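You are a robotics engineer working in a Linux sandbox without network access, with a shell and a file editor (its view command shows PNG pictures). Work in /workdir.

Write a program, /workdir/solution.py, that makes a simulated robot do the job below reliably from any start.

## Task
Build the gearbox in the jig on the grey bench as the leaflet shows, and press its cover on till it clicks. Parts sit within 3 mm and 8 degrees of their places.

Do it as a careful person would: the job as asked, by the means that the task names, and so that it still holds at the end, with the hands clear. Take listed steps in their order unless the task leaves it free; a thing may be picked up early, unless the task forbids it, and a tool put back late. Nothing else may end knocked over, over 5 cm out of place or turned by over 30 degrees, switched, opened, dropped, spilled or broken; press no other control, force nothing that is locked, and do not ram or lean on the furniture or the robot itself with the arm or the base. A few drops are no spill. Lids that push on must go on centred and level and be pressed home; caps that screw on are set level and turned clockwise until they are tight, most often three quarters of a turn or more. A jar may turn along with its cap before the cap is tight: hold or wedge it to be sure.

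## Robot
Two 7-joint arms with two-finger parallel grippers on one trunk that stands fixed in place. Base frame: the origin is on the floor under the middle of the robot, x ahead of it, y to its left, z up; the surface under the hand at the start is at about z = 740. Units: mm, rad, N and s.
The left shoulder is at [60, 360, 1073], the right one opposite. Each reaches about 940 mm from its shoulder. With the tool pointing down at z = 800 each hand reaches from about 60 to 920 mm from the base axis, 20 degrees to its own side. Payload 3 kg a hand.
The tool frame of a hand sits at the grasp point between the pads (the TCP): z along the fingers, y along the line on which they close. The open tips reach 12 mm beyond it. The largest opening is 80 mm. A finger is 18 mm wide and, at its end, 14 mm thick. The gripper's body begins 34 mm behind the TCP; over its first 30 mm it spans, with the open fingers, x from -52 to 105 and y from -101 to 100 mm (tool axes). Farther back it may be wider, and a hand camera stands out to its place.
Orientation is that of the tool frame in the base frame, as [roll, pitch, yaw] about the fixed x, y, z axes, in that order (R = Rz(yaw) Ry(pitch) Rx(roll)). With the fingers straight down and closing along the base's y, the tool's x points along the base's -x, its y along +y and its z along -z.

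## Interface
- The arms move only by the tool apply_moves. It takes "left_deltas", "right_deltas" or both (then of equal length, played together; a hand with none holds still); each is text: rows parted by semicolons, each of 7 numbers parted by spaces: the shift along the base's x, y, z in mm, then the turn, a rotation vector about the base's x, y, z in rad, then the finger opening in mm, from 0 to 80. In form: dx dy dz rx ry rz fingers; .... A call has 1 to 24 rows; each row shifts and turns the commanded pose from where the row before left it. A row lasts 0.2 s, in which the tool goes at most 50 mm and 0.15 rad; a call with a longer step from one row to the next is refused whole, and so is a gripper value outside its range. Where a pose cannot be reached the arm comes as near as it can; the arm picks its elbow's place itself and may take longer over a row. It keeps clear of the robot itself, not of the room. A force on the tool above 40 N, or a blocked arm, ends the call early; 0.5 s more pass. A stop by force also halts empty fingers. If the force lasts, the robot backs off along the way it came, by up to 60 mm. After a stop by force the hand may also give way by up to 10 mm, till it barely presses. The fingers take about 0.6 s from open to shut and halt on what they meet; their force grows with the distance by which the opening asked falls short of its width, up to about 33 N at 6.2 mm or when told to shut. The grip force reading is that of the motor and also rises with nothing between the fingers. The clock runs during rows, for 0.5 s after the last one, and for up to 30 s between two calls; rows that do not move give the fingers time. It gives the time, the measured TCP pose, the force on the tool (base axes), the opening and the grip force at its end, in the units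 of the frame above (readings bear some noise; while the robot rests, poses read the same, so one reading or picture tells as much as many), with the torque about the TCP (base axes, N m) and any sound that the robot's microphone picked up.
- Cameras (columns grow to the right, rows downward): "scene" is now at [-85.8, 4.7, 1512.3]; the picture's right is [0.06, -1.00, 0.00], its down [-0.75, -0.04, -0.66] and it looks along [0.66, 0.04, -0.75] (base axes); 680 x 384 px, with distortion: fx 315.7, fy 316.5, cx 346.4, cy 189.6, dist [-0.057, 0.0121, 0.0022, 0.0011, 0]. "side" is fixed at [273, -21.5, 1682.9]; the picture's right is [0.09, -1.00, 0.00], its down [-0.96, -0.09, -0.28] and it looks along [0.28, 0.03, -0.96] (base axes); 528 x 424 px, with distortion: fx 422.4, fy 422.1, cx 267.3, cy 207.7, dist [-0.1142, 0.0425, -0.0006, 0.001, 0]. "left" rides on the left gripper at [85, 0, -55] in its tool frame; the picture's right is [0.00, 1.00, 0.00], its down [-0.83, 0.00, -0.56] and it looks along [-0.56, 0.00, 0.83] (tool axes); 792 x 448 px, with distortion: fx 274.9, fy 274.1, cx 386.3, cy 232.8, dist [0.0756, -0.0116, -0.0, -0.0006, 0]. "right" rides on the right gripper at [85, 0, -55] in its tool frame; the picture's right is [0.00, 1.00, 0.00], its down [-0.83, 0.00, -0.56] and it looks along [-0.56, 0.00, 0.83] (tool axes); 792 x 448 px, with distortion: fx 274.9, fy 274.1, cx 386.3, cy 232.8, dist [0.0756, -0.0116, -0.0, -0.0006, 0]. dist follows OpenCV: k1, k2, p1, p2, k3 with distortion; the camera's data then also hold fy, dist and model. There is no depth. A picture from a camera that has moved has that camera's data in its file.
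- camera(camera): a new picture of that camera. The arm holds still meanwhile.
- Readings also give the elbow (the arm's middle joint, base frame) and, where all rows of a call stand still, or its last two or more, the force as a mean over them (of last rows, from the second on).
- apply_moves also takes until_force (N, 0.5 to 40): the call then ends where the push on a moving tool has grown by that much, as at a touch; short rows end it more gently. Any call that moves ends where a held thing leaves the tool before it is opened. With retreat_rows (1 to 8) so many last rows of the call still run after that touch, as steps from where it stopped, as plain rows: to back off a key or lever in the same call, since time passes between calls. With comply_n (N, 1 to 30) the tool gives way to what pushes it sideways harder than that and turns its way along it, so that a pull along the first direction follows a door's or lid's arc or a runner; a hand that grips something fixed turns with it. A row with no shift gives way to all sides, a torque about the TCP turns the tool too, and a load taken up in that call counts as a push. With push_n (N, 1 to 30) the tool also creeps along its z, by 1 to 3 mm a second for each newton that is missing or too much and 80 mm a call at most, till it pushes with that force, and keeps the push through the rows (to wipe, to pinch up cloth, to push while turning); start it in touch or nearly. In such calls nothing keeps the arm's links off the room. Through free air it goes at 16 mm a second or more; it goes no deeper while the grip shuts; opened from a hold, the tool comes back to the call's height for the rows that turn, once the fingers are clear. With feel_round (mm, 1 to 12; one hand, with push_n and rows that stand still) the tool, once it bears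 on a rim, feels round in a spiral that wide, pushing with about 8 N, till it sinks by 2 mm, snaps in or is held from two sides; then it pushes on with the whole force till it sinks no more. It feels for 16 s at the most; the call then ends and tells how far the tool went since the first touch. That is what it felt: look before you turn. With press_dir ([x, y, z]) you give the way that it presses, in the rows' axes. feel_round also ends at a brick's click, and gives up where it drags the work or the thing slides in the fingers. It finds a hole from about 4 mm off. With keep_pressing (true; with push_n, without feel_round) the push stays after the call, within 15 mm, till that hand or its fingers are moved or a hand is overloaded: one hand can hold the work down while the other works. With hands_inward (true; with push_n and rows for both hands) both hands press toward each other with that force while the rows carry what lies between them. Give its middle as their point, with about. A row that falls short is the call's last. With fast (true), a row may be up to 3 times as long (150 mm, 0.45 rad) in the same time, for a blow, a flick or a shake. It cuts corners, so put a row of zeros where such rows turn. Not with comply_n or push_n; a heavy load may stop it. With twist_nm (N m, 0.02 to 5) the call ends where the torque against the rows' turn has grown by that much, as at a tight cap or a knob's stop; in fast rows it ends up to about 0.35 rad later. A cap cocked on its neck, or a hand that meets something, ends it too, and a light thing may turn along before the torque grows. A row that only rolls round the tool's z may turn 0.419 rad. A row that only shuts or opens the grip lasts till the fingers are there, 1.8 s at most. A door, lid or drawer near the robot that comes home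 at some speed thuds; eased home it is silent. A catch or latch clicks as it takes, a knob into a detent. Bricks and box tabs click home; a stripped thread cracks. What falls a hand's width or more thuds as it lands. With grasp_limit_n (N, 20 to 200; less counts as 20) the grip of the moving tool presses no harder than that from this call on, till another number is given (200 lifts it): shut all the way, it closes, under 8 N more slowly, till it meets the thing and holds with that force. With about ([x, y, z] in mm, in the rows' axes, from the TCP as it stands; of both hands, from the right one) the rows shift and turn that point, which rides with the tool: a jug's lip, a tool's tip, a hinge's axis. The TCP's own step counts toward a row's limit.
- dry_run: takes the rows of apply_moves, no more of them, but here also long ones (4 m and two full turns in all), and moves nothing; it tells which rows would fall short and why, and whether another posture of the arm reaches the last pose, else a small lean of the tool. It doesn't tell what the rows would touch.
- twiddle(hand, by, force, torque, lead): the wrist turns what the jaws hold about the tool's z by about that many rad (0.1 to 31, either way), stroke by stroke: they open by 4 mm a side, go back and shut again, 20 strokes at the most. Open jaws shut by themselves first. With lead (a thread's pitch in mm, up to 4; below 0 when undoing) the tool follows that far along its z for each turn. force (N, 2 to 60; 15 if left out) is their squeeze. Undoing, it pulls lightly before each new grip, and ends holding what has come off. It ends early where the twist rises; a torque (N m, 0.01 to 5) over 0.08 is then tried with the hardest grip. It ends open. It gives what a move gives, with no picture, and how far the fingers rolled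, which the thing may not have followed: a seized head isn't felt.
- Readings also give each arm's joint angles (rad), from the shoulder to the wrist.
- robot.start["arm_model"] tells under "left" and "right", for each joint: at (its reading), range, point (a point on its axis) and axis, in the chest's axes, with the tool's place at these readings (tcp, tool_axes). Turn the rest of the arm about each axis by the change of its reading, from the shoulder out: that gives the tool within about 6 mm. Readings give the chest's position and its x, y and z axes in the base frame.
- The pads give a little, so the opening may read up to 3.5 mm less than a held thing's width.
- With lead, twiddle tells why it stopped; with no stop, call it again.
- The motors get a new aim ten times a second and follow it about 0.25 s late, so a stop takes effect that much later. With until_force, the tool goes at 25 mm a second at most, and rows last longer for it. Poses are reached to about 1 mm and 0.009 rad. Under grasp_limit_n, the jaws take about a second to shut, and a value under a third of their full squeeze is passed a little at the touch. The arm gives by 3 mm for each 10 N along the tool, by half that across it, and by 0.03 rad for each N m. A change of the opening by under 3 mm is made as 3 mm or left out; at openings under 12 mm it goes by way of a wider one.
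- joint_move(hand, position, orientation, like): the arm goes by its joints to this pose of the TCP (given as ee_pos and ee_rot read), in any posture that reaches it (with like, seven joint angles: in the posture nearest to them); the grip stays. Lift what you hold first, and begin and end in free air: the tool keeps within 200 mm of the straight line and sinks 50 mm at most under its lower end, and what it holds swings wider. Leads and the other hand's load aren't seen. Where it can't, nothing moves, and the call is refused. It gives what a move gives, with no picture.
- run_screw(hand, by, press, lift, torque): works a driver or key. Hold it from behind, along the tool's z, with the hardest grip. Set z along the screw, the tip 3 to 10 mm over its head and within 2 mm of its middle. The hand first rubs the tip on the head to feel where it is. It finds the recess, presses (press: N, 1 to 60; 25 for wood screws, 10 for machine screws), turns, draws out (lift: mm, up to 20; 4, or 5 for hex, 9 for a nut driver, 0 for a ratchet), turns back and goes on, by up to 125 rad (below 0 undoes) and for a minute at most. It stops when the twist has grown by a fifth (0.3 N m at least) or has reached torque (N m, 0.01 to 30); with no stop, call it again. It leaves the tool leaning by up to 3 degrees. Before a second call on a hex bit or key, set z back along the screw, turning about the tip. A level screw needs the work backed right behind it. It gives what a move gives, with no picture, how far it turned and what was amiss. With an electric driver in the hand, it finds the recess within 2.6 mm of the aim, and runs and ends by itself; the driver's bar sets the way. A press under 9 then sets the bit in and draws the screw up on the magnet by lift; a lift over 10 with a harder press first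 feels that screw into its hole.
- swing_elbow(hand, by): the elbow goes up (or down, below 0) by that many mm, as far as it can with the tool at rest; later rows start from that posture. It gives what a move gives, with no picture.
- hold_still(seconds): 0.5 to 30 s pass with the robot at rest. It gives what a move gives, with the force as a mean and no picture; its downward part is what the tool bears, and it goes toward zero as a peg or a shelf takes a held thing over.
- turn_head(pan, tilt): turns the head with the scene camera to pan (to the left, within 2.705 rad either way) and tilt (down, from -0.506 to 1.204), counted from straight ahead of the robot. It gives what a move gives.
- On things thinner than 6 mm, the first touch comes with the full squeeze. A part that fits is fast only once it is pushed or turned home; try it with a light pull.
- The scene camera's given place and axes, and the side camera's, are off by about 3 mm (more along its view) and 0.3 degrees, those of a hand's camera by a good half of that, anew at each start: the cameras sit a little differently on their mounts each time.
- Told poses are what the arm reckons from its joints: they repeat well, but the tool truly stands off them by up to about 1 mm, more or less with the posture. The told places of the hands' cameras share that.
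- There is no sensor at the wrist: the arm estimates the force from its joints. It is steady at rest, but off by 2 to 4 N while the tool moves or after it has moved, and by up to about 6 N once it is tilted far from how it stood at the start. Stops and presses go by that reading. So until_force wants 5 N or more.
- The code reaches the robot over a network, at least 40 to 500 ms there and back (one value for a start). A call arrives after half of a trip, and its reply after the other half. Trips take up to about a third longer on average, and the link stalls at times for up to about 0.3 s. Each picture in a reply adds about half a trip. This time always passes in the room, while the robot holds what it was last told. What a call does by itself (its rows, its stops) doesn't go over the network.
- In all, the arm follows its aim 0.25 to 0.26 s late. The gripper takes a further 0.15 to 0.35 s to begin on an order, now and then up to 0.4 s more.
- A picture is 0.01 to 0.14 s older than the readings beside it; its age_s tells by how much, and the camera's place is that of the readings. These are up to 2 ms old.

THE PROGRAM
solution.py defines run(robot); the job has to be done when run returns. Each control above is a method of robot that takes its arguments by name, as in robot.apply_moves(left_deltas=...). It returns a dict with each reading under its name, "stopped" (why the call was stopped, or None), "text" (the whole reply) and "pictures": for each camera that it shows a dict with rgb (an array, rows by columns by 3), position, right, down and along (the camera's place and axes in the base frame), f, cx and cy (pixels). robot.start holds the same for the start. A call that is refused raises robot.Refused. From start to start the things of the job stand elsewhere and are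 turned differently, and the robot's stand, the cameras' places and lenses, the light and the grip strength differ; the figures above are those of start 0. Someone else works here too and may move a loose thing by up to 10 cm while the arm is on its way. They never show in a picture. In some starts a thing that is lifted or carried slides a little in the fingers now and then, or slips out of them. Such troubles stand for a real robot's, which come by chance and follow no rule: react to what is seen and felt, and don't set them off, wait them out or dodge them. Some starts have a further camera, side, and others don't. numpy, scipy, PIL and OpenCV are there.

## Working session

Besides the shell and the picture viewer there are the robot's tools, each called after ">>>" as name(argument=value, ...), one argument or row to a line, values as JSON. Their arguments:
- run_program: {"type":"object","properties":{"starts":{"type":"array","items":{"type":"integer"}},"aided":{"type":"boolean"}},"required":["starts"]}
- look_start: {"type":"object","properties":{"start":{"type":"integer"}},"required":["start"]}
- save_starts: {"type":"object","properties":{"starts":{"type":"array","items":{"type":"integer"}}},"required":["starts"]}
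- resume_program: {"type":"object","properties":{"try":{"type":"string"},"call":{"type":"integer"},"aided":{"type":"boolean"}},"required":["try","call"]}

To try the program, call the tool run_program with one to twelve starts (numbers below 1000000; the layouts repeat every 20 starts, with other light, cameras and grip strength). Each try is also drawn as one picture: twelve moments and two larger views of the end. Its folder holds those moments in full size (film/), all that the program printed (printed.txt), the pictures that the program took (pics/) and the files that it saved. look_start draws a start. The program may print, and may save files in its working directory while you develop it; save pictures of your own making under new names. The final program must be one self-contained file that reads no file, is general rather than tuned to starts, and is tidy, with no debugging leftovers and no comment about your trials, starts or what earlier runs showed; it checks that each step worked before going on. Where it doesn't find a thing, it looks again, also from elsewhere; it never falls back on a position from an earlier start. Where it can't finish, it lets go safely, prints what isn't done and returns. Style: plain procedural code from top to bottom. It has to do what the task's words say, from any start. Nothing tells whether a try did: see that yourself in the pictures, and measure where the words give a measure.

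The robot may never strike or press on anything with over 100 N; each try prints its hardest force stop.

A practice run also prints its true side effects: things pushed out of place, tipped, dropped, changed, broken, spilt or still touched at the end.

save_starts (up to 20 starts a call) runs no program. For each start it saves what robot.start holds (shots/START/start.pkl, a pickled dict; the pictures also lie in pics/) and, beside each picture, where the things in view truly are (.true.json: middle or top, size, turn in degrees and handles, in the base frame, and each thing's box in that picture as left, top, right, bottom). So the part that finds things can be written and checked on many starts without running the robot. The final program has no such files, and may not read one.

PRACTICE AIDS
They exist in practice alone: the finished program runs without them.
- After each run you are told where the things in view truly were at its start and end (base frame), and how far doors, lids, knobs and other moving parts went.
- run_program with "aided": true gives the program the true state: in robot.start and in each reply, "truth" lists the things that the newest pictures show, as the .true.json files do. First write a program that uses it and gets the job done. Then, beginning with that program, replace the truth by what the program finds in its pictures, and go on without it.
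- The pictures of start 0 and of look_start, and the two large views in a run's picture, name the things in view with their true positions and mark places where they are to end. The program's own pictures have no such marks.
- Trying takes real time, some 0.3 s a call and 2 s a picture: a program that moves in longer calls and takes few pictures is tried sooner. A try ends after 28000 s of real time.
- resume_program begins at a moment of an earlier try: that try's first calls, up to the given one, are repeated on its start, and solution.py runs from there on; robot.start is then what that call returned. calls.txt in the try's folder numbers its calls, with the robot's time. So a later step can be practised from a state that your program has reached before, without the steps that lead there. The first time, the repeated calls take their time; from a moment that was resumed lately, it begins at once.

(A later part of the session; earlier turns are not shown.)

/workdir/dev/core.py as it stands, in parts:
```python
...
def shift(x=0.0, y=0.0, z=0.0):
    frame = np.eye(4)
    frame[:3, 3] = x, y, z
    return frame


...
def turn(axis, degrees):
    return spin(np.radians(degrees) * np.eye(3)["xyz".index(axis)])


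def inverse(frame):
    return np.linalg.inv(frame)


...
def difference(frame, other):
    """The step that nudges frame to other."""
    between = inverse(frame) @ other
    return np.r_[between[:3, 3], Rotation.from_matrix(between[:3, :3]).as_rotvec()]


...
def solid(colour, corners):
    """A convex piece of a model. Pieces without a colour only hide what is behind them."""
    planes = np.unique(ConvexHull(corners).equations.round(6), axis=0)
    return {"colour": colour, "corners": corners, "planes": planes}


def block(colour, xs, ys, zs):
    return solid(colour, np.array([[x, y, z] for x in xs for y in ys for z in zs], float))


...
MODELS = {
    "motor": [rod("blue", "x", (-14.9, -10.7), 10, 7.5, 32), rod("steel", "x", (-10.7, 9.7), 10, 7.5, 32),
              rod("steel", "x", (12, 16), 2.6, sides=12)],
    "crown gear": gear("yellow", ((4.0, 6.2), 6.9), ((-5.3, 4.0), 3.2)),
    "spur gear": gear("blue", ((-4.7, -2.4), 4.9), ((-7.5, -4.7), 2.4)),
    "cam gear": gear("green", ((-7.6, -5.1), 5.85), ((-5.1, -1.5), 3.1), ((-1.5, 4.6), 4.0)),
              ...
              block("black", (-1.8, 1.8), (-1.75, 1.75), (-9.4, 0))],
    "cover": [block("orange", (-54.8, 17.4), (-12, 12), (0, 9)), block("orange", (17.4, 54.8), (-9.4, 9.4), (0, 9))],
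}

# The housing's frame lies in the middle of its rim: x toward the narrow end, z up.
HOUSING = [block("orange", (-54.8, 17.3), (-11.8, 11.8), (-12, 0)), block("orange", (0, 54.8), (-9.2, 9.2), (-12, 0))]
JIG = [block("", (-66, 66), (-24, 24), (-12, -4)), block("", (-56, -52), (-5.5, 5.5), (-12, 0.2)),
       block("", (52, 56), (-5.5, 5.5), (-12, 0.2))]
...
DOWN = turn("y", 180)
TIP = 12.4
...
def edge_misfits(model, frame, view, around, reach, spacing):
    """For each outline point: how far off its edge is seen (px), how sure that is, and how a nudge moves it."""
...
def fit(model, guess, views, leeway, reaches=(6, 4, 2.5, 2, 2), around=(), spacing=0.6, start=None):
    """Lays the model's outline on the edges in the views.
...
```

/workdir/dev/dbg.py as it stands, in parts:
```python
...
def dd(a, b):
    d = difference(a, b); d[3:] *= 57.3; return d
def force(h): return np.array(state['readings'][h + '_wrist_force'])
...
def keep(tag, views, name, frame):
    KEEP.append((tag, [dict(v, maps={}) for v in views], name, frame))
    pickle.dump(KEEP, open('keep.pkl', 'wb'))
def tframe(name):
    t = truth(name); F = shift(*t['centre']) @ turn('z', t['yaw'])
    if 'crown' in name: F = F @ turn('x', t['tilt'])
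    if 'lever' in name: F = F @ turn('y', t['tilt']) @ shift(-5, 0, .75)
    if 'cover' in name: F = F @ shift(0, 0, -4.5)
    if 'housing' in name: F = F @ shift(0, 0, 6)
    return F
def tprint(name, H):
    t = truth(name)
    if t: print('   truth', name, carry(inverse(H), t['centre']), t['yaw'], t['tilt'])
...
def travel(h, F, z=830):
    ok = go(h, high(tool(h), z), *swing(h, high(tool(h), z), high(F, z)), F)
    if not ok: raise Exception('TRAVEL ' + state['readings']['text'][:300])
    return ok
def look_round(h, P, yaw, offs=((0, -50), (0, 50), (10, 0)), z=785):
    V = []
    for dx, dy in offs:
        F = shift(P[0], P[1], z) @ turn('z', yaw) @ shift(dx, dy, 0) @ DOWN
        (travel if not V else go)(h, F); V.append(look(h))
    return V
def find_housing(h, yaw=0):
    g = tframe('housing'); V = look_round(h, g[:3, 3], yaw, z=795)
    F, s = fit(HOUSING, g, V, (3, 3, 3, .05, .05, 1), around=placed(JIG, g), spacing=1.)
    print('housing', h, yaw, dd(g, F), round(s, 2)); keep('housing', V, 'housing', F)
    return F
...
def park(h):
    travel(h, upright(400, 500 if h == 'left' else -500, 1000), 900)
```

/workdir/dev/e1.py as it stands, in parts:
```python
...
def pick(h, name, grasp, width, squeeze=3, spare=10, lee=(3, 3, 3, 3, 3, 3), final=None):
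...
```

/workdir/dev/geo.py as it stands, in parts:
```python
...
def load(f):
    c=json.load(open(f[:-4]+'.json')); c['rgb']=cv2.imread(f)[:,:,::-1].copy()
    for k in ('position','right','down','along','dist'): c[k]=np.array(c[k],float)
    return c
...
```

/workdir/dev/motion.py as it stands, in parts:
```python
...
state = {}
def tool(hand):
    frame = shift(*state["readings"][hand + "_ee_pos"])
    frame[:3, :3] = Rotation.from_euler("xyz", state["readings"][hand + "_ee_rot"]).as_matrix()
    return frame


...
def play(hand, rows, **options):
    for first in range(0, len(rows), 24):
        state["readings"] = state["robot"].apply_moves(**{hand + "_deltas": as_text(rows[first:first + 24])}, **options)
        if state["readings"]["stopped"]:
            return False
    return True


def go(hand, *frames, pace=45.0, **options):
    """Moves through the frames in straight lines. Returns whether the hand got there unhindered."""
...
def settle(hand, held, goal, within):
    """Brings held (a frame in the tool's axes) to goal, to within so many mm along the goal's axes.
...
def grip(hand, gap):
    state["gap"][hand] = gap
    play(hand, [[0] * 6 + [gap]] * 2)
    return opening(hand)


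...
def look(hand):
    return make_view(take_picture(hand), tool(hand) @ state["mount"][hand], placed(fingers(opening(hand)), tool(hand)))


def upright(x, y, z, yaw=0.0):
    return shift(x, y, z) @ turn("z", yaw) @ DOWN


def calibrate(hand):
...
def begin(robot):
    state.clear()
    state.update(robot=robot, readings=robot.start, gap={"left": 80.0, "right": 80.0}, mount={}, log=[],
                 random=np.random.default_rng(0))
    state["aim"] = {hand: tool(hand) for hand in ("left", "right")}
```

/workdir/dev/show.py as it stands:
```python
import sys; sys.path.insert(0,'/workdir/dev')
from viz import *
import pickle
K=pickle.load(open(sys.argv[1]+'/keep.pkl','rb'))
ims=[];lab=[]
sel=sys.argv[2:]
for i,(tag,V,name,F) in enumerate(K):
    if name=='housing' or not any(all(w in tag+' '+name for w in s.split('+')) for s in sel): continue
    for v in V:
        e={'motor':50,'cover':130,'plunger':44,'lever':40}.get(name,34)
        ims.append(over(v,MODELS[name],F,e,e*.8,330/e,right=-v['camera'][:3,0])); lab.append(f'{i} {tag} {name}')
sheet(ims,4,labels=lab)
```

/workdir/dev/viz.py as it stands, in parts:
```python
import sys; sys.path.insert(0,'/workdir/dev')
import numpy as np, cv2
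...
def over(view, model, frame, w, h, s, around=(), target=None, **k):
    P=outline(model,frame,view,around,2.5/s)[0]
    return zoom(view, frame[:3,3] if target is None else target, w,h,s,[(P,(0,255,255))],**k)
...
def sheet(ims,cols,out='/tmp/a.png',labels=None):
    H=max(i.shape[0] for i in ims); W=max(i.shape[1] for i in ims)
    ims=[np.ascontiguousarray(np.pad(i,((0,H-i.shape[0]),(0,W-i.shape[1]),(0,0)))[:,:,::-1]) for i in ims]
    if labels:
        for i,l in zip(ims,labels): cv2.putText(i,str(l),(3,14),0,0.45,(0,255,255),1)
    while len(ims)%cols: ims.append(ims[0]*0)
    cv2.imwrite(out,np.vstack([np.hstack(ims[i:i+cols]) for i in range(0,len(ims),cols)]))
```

View /tmp/a.png

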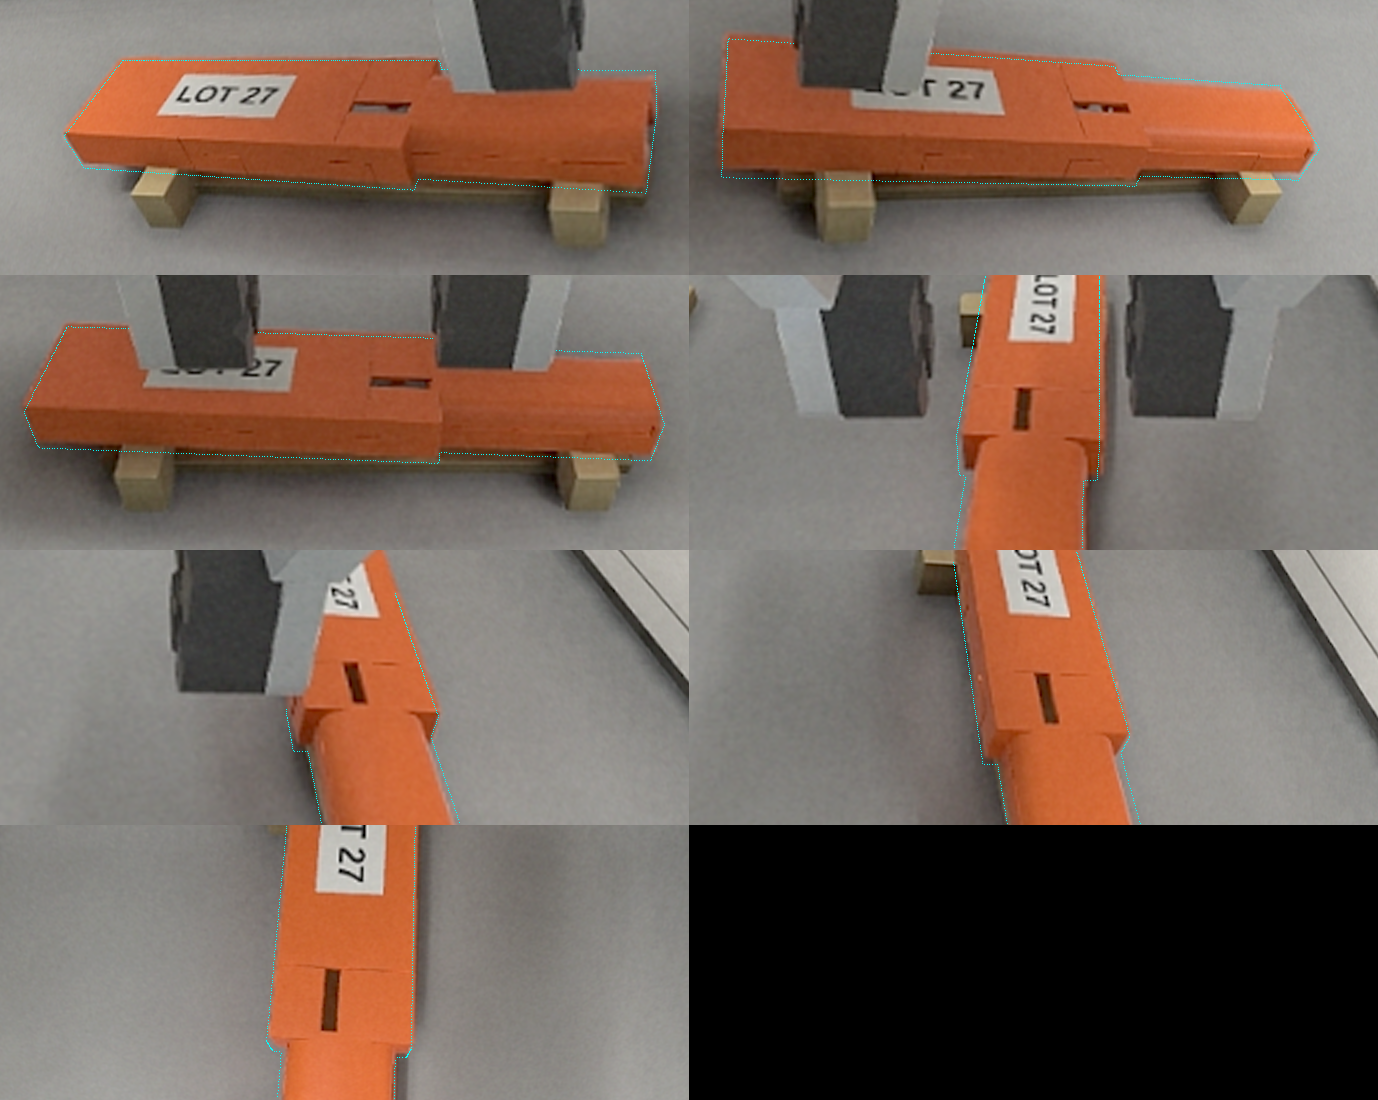

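View /tmp/b.png

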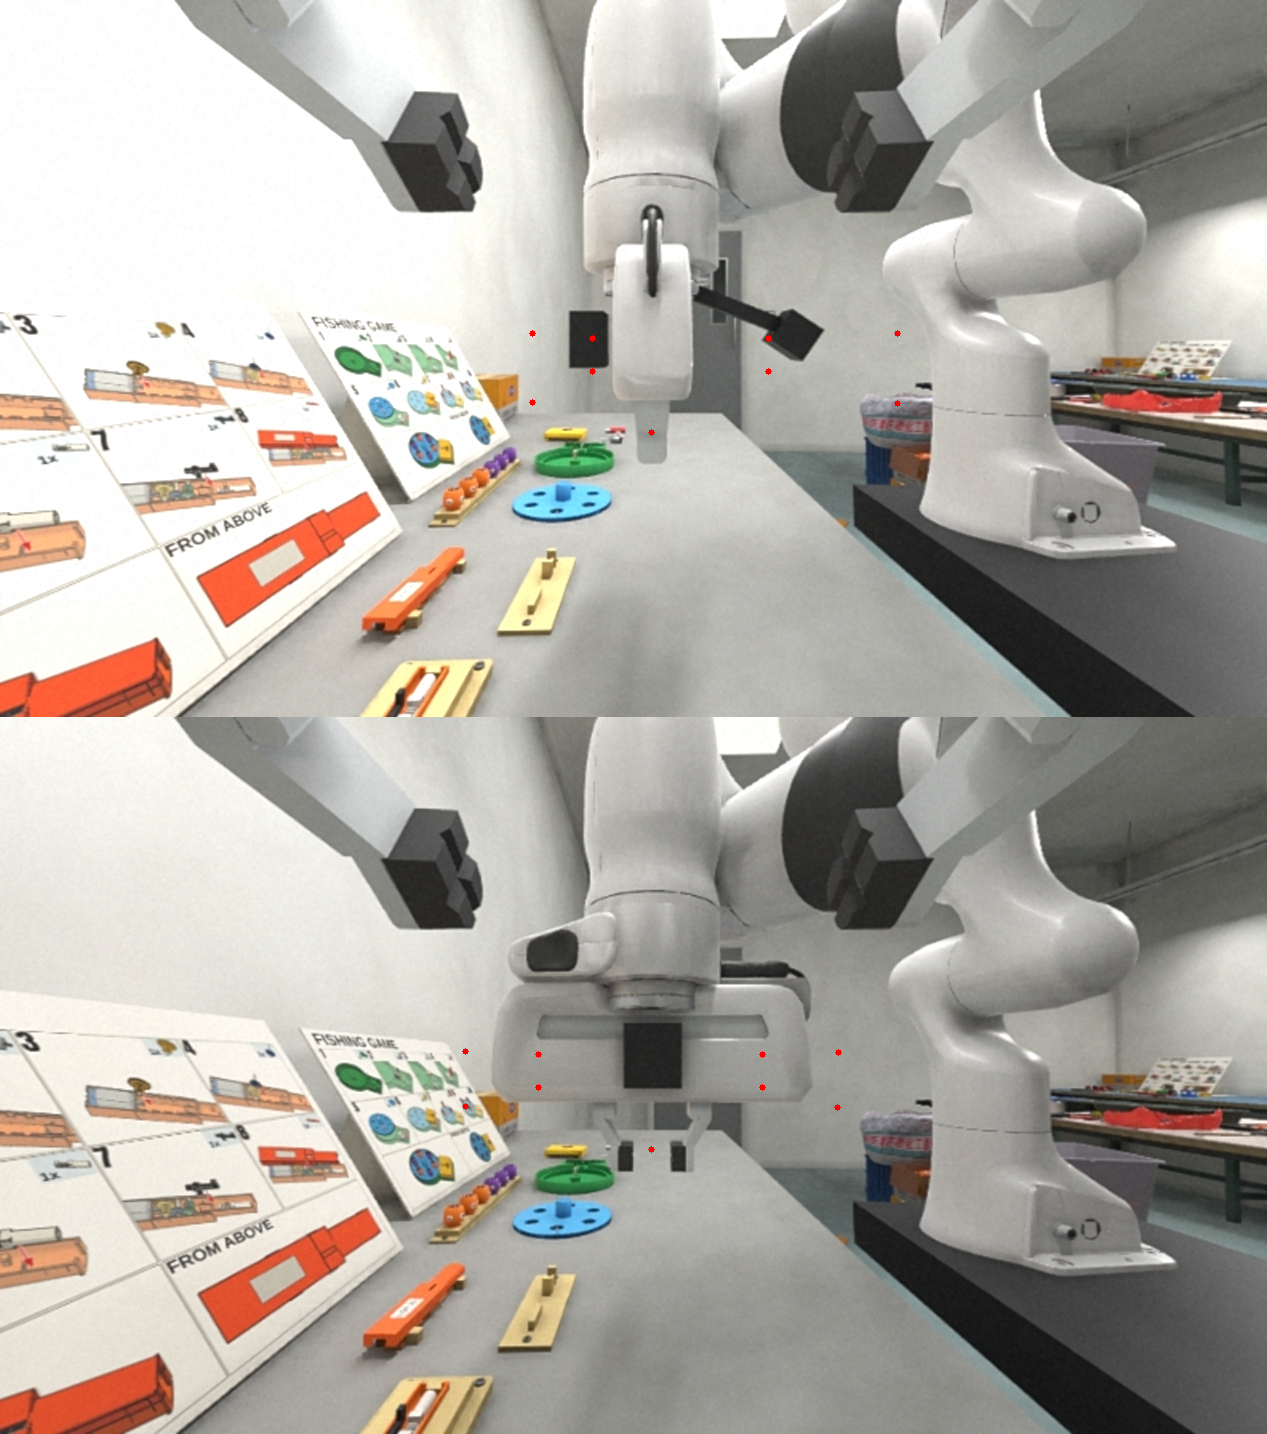

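```bash
cd /workdir; cat > dev/tune.py <<'E'
import sys; sys.path.insert(0,'/workdir/dev')
from viz import *
def tune(mk, p0, sets, steps=(.4,.2,.1), spacing=1., lee=(2,2,2,2,2,2)):
    """sets: list of [views, frame, around]"""
    p=np.array(p0,float)
    def cost(p, update=False):
        m=mk(*p); c=[]
        for S in sets:
            F,s=fit(m,S[1],S[0],lee,(3,2) if update else (2,),around=S[2],spacing=spacing)
            if update: S[1]=F
            e,w,_,col=map(np.concatenate,zip(*[edge_misfits(m,F,v,S[2],2,spacing) for v in S[0]]))
            c.append(np.sum(w*np.minimum(np.abs(e),1.2)**2)/w.sum())
        return np.mean(c)
    for st in steps:
        cost(p,True); best=cost(p)
        for k in range(len(p)):
            for sg in (1,-1):
                moved=False
                while True:
                    q=p.copy(); q[k]+=sg*st; c=cost(q)
                    if c<best-1e-4: p,best,moved=q,c,True
                    else: break
                if moved: break
        print(st,p,round(best**.5,3),flush=True)
    return p
E
cat > /tmp/h.py <<'E'
import sys; sys.path.insert(0,'dev')
from tune import *
import pickle
K=pickle.load(open('runs/013_start15/keep.pkl','rb'))
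V,F=[(V,F) for tag,V,name,F in K if tag=='cover'][0]
def mk(s,w,n,h,z1,h2,y2,b):
    prof=[(n,0),(n,z1),(y2,(z1+3*h2)/4),(y2/2,h2-.2),(0,h2)]
    return [block('orange',(-54.8,s),(-w,w),(0,h)), solid('orange',np.array([[x,sg*y,z] for x in (10,b) for sg in (1,-1) for y,z in prof]))]
S=[[V,F,[]]]
p=tune(mk,[17.3,11.8,9.2,9,4,8.5,7,54.8],S)
print(difference(F,S[0][1])*[1,1,1,57,57,57], fit(mk(*p),S[0][1],V,[2]*6,spacing=1)[1])
sheet([over(v,mk(*p),S[0][1],130,52,5.3,right=-v['camera'][:3,0]) for v in V[:6]],2)
E
time python /tmp/h.py
```

```text
0.4 [17.3 11.8  9.6  8.6  4.   9.7  7.  54.8] 0.56
0.2 [17.3 12.   9.4  8.4  4.6  9.7  7.  55. ] 0.503
0.1 [17.1 12.   9.4  8.5  4.6  9.7  7.  55. ] 0.501
[-0.56  0.43  1.01 -0.45  0.02 -0.12] 0.9576143628958078
real	0m2.743s
user	0m2.714s
sys	0m0.139s
```

View /tmp/a.png

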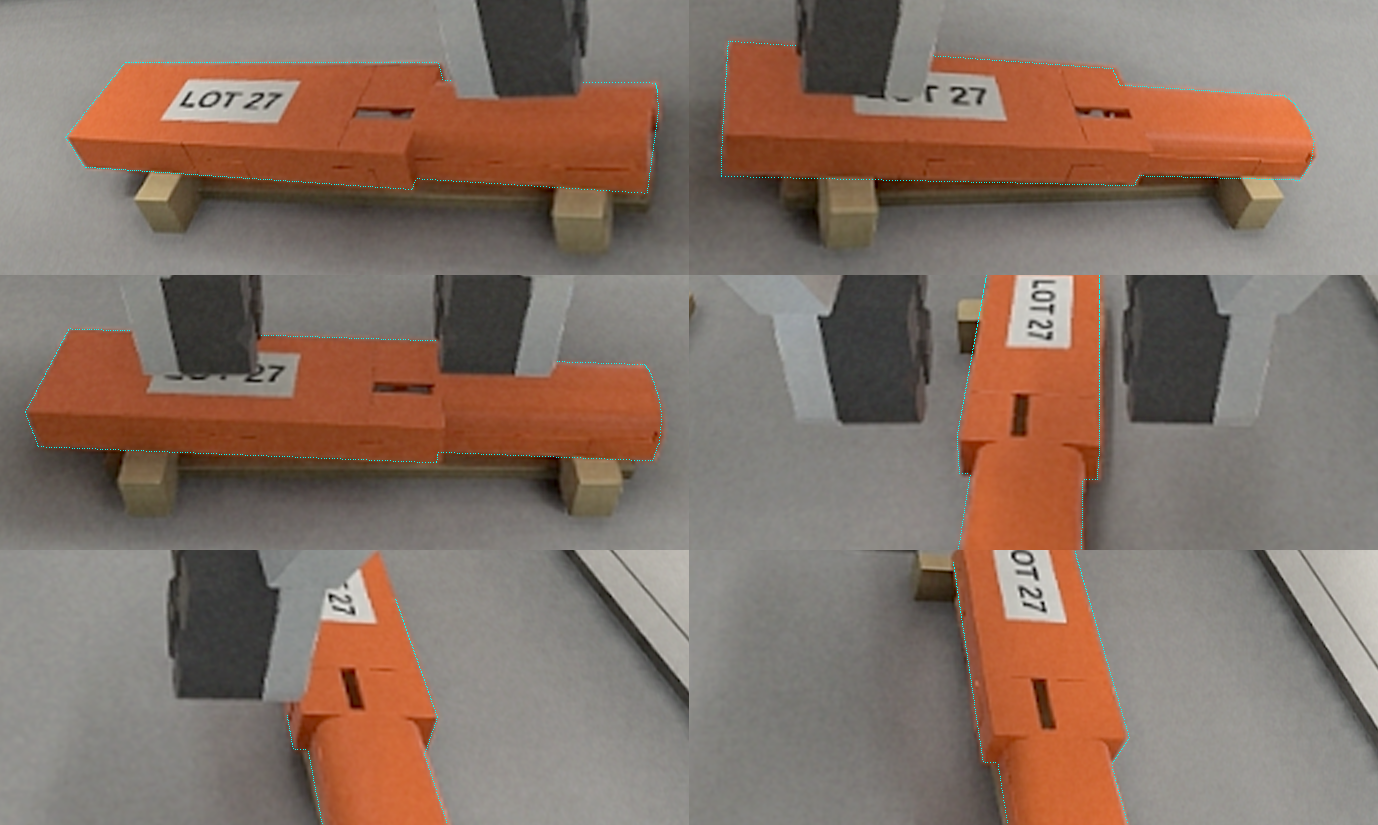

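```bash
cd /workdir; python - <<'E'
s=open('dev/core.py').read()
a=s.index('    "cover": [block'); b=s.index('}\n\n# The housing')
s=s[:a]+'''    "cover": [block("orange", (-54.9, 17.2), (-12, 12), (0, 8.5)),
              solid("orange", np.array([[x, side * y, z] for x in (10, 54.9) for side in (1, -1)
                                        for y, z in ((9.4, 0), (9.4, 4.6), (7, 8.3), (3.5, 9.4))]))],
'''+s[b:]
open('dev/core.py','w').write(s)
E
cat > dev/e4.py <<'E'
def run(robot):
    begin(robot); park('left'); h = 'right'
    travel(h, upright(400, -420, 850), 900); calibrate(h)
    grip(h, 80)
    H = find_housing(h, 90)
    a, b = pick(h, 'cover', shift(-3, 0, TIP + 2) @ turn('z', 180) @ DOWN, 24, squeeze=4, spare=8)
    R = H @ shift(z=3)
    travel(h, shift(z=15) @ R @ inverse(a))
    settle(h, a, R, (.4, .3, .6)); keep('above', [look(h)], 'cover', tool(h) @ a)
    go(h, shift(z=-6) @ tool(h), until_force=5); print('set', dd(H, tool(h) @ a), force(h), state['readings']['text'])
    grip(h, 32); go(h, shift(z=30) @ tool(h)); grip(h, 80)
    V = look_round(h, H[:3, 3], 0, ((-20, -50), (-20, 50), (0, 0)), z=795)
    F, s = fit(MODELS['cover'], H, V, (2, 2, 2, 2, 2, 2), spacing=1); print('lies', dd(H, F), s); keep('lies', V, 'cover', F); tprint('cover', H); tprint('housing', H)
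    grip(h, 0)
    travel(h, H @ shift(-3, 0, TIP + 16) @ turn('z', 180) @ DOWN)
    go(h, shift(z=-12) @ tool(h), until_force=5); print('touch', tool(h)[2, 3] - H[2, 3] - TIP, force(h))
    for n in (6, 10, 15, 20, 25, 30):
        play(h, [[0] * 7] * 6, push_n=n); r = state['readings']
        print(n, tool(h)[2, 3] - H[2, 3] - TIP, force(h), {k: v for k, v in r.items() if 'sound' in k or 'hear' in k}, r['stopped'], 'click' in r['text'])
        if 'click' in r['text']: print(r['text'], list(r))
    go(h, shift(z=30) @ tool(h)); grip(h, 80)
    V = look_round(h, H[:3, 3], 0, ((-20, -50), (-20, 50), (0, 0)), z=795)
    F, s = fit(MODELS['cover'], H, V, (2, 2, 2, 2, 2, 2), spacing=1); print('pressed', dd(H, F), s); keep('pressed', V, 'cover', F); tprint('cover', H)
    park(h)
E
cat dev/core.py dev/motion.py dev/dbg.py dev/e1.py dev/e4.py > solution.py; tail -2 runs/013_start15/calls.txt; head -2 runs/013_start15/calls.txt
```

```text
297 345.9 s apply_moves
298 346.1 s camera
1 2.9 s apply_moves
2 3.9 s apply_moves
```

>>> resume_program(
  try="013_start15",
  call=298,
  aided=true,
)

```text
start 15: the program crashed; ended at 370 s after 15 calls; force stops 1, the hardest at 40 N; side effects: none; picture: runs/014_start15/film.png
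truly, at the start (base frame, mm): pinion motor middle [518.0, -28.0, 748.0], turned 33.0 degrees; yellow crown gear middle [649.0, 150.0, 745.0], turned 37.0 degrees; blue spur gear middle [575.0, 197.0, 760.0], turned -90.0 degrees; green cam gear middle [575.0, 113.0, 760.0], turned -90.0 degrees; white plunger middle [575.0, -160.0, 757.0], turned 90.0 degrees; black lever middle [543.0, -69.0, 747.0], turned -176.0 degrees; labelled cover middle [676.0, -181.0, 754.0], turned -93.0 degrees; pond disc middle [600.0, -405.0, 754.0], turned -90.0 degrees; orange fish middle [730.0, -360.0, 759.0], turned -140.0 degrees; orange fish middle [730.0, -404.0, 759.0], turned -90.0 degrees; orange fish middle [730.0, -448.0, 759.0], turned -40.0 degrees; purple fish middle [730.0, -492.0, 759.0], turned -115.0 degrees; purple fish middle [730.0, -536.0, 759.0], turned -65.0 degrees; open housing middle [615.0, -20.0, 754.0], turned -90.0 degrees; gearbox leaflet middle [850.0, -94.0, 873.0], turned -87.0 degrees; purple fish middle [730.0, -580.0, 759.0], turned -15.0 degrees
truly, at the end (base frame, mm): pinion motor middle [614.0, 18.0, 757.0], turned -90.0 degrees; yellow crown gear middle [614.0, -2.0, 758.0], turned -90.0 degrees; blue spur gear middle [614.0, -10.0, 758.0], turned -91.0 degrees; green cam gear middle [614.0, -18.0, 758.0], turned -90.0 degrees; white plunger middle [614.0, -55.0, 754.0], turned 92.0 degrees; black lever middle [620.0, -37.0, 757.0], turned -89.0 degrees; labelled cover middle [676.0, -181.0, 754.0], turned -93.0 degrees; gearbox leaflet middle [851.0, -94.0, 873.0], turned -87.0 degrees; orange fish middle [730.0, -360.0, 759.0], turned -140.0 degrees; open housing middle [614.0, -19.0, 754.0], turned -90.0 degrees; orange fish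 middle [730.0, -404.0, 759.0], turned -90.0 degrees; pond disc middle [600.0, -405.0, 754.0], turned -90.0 degrees; orange fish middle [730.0, -448.0, 759.0], turned -40.0 degrees; purple fish middle [730.0, -492.0, 759.0], turned -115.0 degrees; purple fish middle [730.0, -536.0, 759.0], turned -65.0 degrees; purple fish middle [730.0, -580.0, 759.0], turned -15.0 degrees
housing right 90 [ 0.54  0.84  0.69  0.01  0.01 -0.06] 0.8
Traceback (most recent call last):
  File "solution.py", line 513, in run
    a, b = pick(h, 'cover', shift(-3, 0, TIP + 2) @ turn('z', 180) @ DOWN, 24, squeeze=4, spare=8)
           ~~~~^^^^^^^^^^^^^^^^^^^^^^^^^^^^^^^^^^^^^^^^^^^^^^^^^^^^^^^^^^^^^^^^^^^^^^^^^^^^^^^^^^^
  File "solution.py", line 476, in pick
    V = look_round(h, g[:3, 3], yaw, ((0, -40), (0, 40), (15, 0)), z=g[2, 3] + 35)
  File "solution.py", line 454, in look_round
    (travel if not V else go)(h, F); V.append(look(h))
    ~~~~~~~~~~~~~~~~~~~~~~~~~^^^^^^
  File "solution.py", line 448, in travel
    if not ok: raise Exception('TRAVEL ' + state['readings']['text'][:300])
               ^^^^^^^^^^^^^^^^^^^^^^^^^^^^^^^^^^^^^^^^^^^^^^^^^^^^^^^^^^^^
Exception: TRAVEL t: 369.9
left_ee_pos: [400.5, 499.7, 1000.7]
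left_ee_rot: [-3.138, -0.002, -3.141]
left_wrist_force: [1.5, 1.2, -1.2]
left_moment: [-0.07, 0.31, 0.0]
left_finger_gap: 79.6
left_finger_force: 0.0
left_joint angles: [0.368, -0.618, -0.77, 2.707, -0.506, 0.974, 0.003]
left_elbow: [-45.1, 461.8, 1365.1]
```

```bash
cd /workdir; python - <<'E'
s=open('dev/e4.py').read()
s=s.replace("    a, b = pick(h, 'cover', shift(-3, 0, TIP + 2) @ turn('z', 180) @ DOWN, 24, squeeze=4, spare=8)\n","""    g = tframe('cover'); V = look_round(h, g[:3, 3], 0, ((-20, -60), (-20, 60), (-10, 0)), z=795)
    F, s = fit(MODELS['cover'], g, V, [3] * 6, spacing=1); print(dd(g, F), s)
    grasp = shift(-3, 0, 1) @ turn('x', 9) @ shift(z=TIP) @ turn('z', 180) @ DOWN
    travel(h, shift(-40, 0, 25) @ F @ grasp); grip(h, 32); go(h, shift(0, 0, 13) @ F @ grasp); settle(h, inverse(grasp), F, (.5, .5, .5)); print(force(h), tool(h))
    print('gap', grip(h, 20), force(h)); go(h, shift(-5, 0, 20) @ tool(h), pace=6); go(h, shift(-50, 0, 30) @ tool(h))
    a = inverse(shift(-3, 0, TIP + 1) @ turn('z', 180) @ DOWN)
    v = look(h); F2, s = fit(MODELS['cover'], tool(h) @ a, [v], (1, .3, 2, 5, 3, 1), spacing=1); print('in hand', dd(tool(h) @ a, F2), s); keep('hand', [v], 'cover', F2)
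    a = inverse(tool(h)) @ F2
""")
open('dev/e4.py','w').write(s)
E
cat dev/core.py dev/motion.py dev/dbg.py dev/e1.py dev/e4.py > solution.py
```

```text
(no output)
```

>>> resume_program(
  try="013_start15",
  call=298,
  aided=true,
)

```text
start 15: the program ran to its end; ended at 440 s after 63 calls; force stops 0; side effects: none; picture: runs/015_start15/film.png
truly, at the start (base frame, mm): pinion motor middle [518.0, -28.0, 748.0], turned 33.0 degrees; yellow crown gear middle [649.0, 150.0, 745.0], turned 37.0 degrees; blue spur gear middle [575.0, 197.0, 760.0], turned -90.0 degrees; green cam gear middle [575.0, 113.0, 760.0], turned -90.0 degrees; white plunger middle [575.0, -160.0, 757.0], turned 90.0 degrees; black lever middle [543.0, -69.0, 747.0], turned -176.0 degrees; labelled cover middle [676.0, -181.0, 754.0], turned -93.0 degrees; pond disc middle [600.0, -405.0, 754.0], turned -90.0 degrees; orange fish middle [730.0, -360.0, 759.0], turned -140.0 degrees; orange fish middle [730.0, -404.0, 759.0], turned -90.0 degrees; orange fish middle [730.0, -448.0, 759.0], turned -40.0 degrees; purple fish middle [730.0, -492.0, 759.0], turned -115.0 degrees; purple fish middle [730.0, -536.0, 759.0], turned -65.0 degrees; open housing middle [615.0, -20.0, 754.0], turned -90.0 degrees; gearbox leaflet middle [850.0, -94.0, 873.0], turned -87.0 degrees; purple fish middle [730.0, -580.0, 759.0], turned -15.0 degrees
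truly, at the end (base frame, mm): white plunger middle [616.0, -55.0, 754.0], turned 92.0 degrees; black lever middle [621.0, -37.0, 757.0], turned -89.0 degrees; labelled cover middle [616.0, -19.0, 764.0], turned -90.0 degrees; pond disc middle [600.0, -405.0, 754.0], turned -90.0 degrees; game tub middle [615.0, -619.0, 755.0], turned -90.0 degrees; purple fish middle [730.0, -492.0, 759.0], turned -115.0 degrees; game motor middle [566.0, -781.0, 748.0], turned -4.0 degrees; purple fish middle [730.0, -536.0, 759.0], turned -65.0 degrees; orange fish middle [730.0, -448.0, 759.0], turned -40.0 degrees; purple fish middle [730.0, -580.0, 759.0], turned -15.0 degrees; orange fish middle [730.0, -404.0, 759.0], turned -90.0 degrees; orange fish middle [730.0, -360.0, 759.0], turned -140.0 degrees
housing right 90 [ 0.56  0.84  0.72 -0.01  0.01 -0.09] 0.8
[-0.33  0.52  0.73 -0.25  0.17 -0.04] 0.9661952861533838
[-0.5  2.1  0.1] [[  -0.05   -0.99    0.15  674.5 ]
 [  -1.      0.05   -0.   -177.8 ]
 [  -0.01   -0.15   -0.99  763.4 ]
 [   0.      0.      0.      1.  ]]
gap 23.8 [-0.7  2.1  0. ]
in hand [-0.41 -0.63  0.52 -7.73 -0.04  0.11] 0.9111689584430798
set [-0.85  0.31  0.73 -0.24 -0.17  0.07] [0.4 0.7 0.2] t: 396.2
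left_ee_pos: [400.7, 499.9, 1000.6]
left_ee_rot: [-3.138, -0.002, 3.142]
left_wrist_force: [0.6, 1.1, -2.5]
left_moment: [-0.25, 0.33, -0.16]
left_finger_gap: 79.6
left_finger_force: 0.1
left_joint angles: [0.368, -0.616, -0.77, 2.705, -0.504, 0.972, 0.002]
left_elbow: [-45.0, 462.1, 1365.0]
right_ee_pos: [614.1, -16.1, 774.3]
right_ee_rot: [-3.011, -0.002, -1.573]
right_wrist_force: [0.4, 0.7, 0.2]
right_moment: [-0.06, 0.07, -0.21]
right_finger_gap: 23.8
right_finger_force: 22.2
right_joint angles: [0.281, 0.756, 0.279, 1.841, -0.539, 0.508, -0.627]
right_elbow: [317.0, -262.0, 1248.1]
right joints allow a turn about the tool's z of: [3.665, -3.316]
chest position: [-0.0, 0.2, 1072.9]
chest axes: [[1.0, 0.0, 0.0], [0.0, 1.0, 0.0], [0.0, 0.0, 1.0]]
head pan, tilt: [-0.005, 0.833]
stopped in row 2 (right hand): the force on the tool changed by as much as was asked; the commanded pose now lies on the row's line, as far along as the tool got
lies [-0.61  0.26  0.93 -1.71  0.33  0.31] 0.6452679321008615
   truth cover [-0.56  0.16  5.28] -90.0 0
   truth housing [-0.56  0.16 -6.72] -90.0 0
touch 9.57890067371702 [-1.   1.9  0.4]
6 9.378900673716975 [-1.2  0.9  5.5] {} None False
10 9.278900673716953 [-2.2 -0.1  9.5] {} None False
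15 9.378900673716975 [-3.8  0.1 15. ] {} None False
20 9.278900673716953 [-6.2 -1.3 19.4] {} None False
25 7.978900673716998 [-9.2 -5.2 26.2] {'heard': 'snap'} None False
30 7.978900673716998 [-10.   -5.9  28.6] {} None False
pressed [-0.55  0.83 -0.28 -0.31  0.3   0.35] 0.555246374882738
   truth cover [-0.56  1.16  3.28] -90.0 0
```

```bash
cd /workdir; python dev/show.py runs/015_start15 cover
cat > dev/e5.py <<'E'
def run(robot):
    begin(robot)
    V = []; T = {}
    def shot(h):
        V.append(dict(look(h), hand=h, tool=tool(h)))
        for t in state['pic'].get('truth', []): T[t['name']] = t
    for h, s in (('left', 1), ('right', -1)):
        go(h, upright(400, s * 420, 1000))
    for h, s in (('left', 1), ('right', -1)):
        go(h, upright(400, s * 420, 850)); calibrate(h); grip(h, 80)
        go(h, upright(430, s * 260, 950)); shot(h)
        go(h, shift(590, s * 260, 900) @ turn('y', 30) @ DOWN); shot(h)
        go(h, shift(590, s * 60, 900) @ turn('y', 30) @ DOWN); shot(h)
        go(h, upright(430, s * 60, 950)); shot(h)
        go(h, upright(400, s * 500, 1000))
    p = robot.camera(camera='scene')
    for t in p.get('truth', []): T[t['name']] = t
    pickle.dump((V, T, p['pictures']['scene'], state['mount']), open('survey.pkl', 'wb'))
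E
cat dev/core.py dev/motion.py dev/dbg.py dev/e1.py dev/e5.py > solution.py
```

```text
(no output)
```

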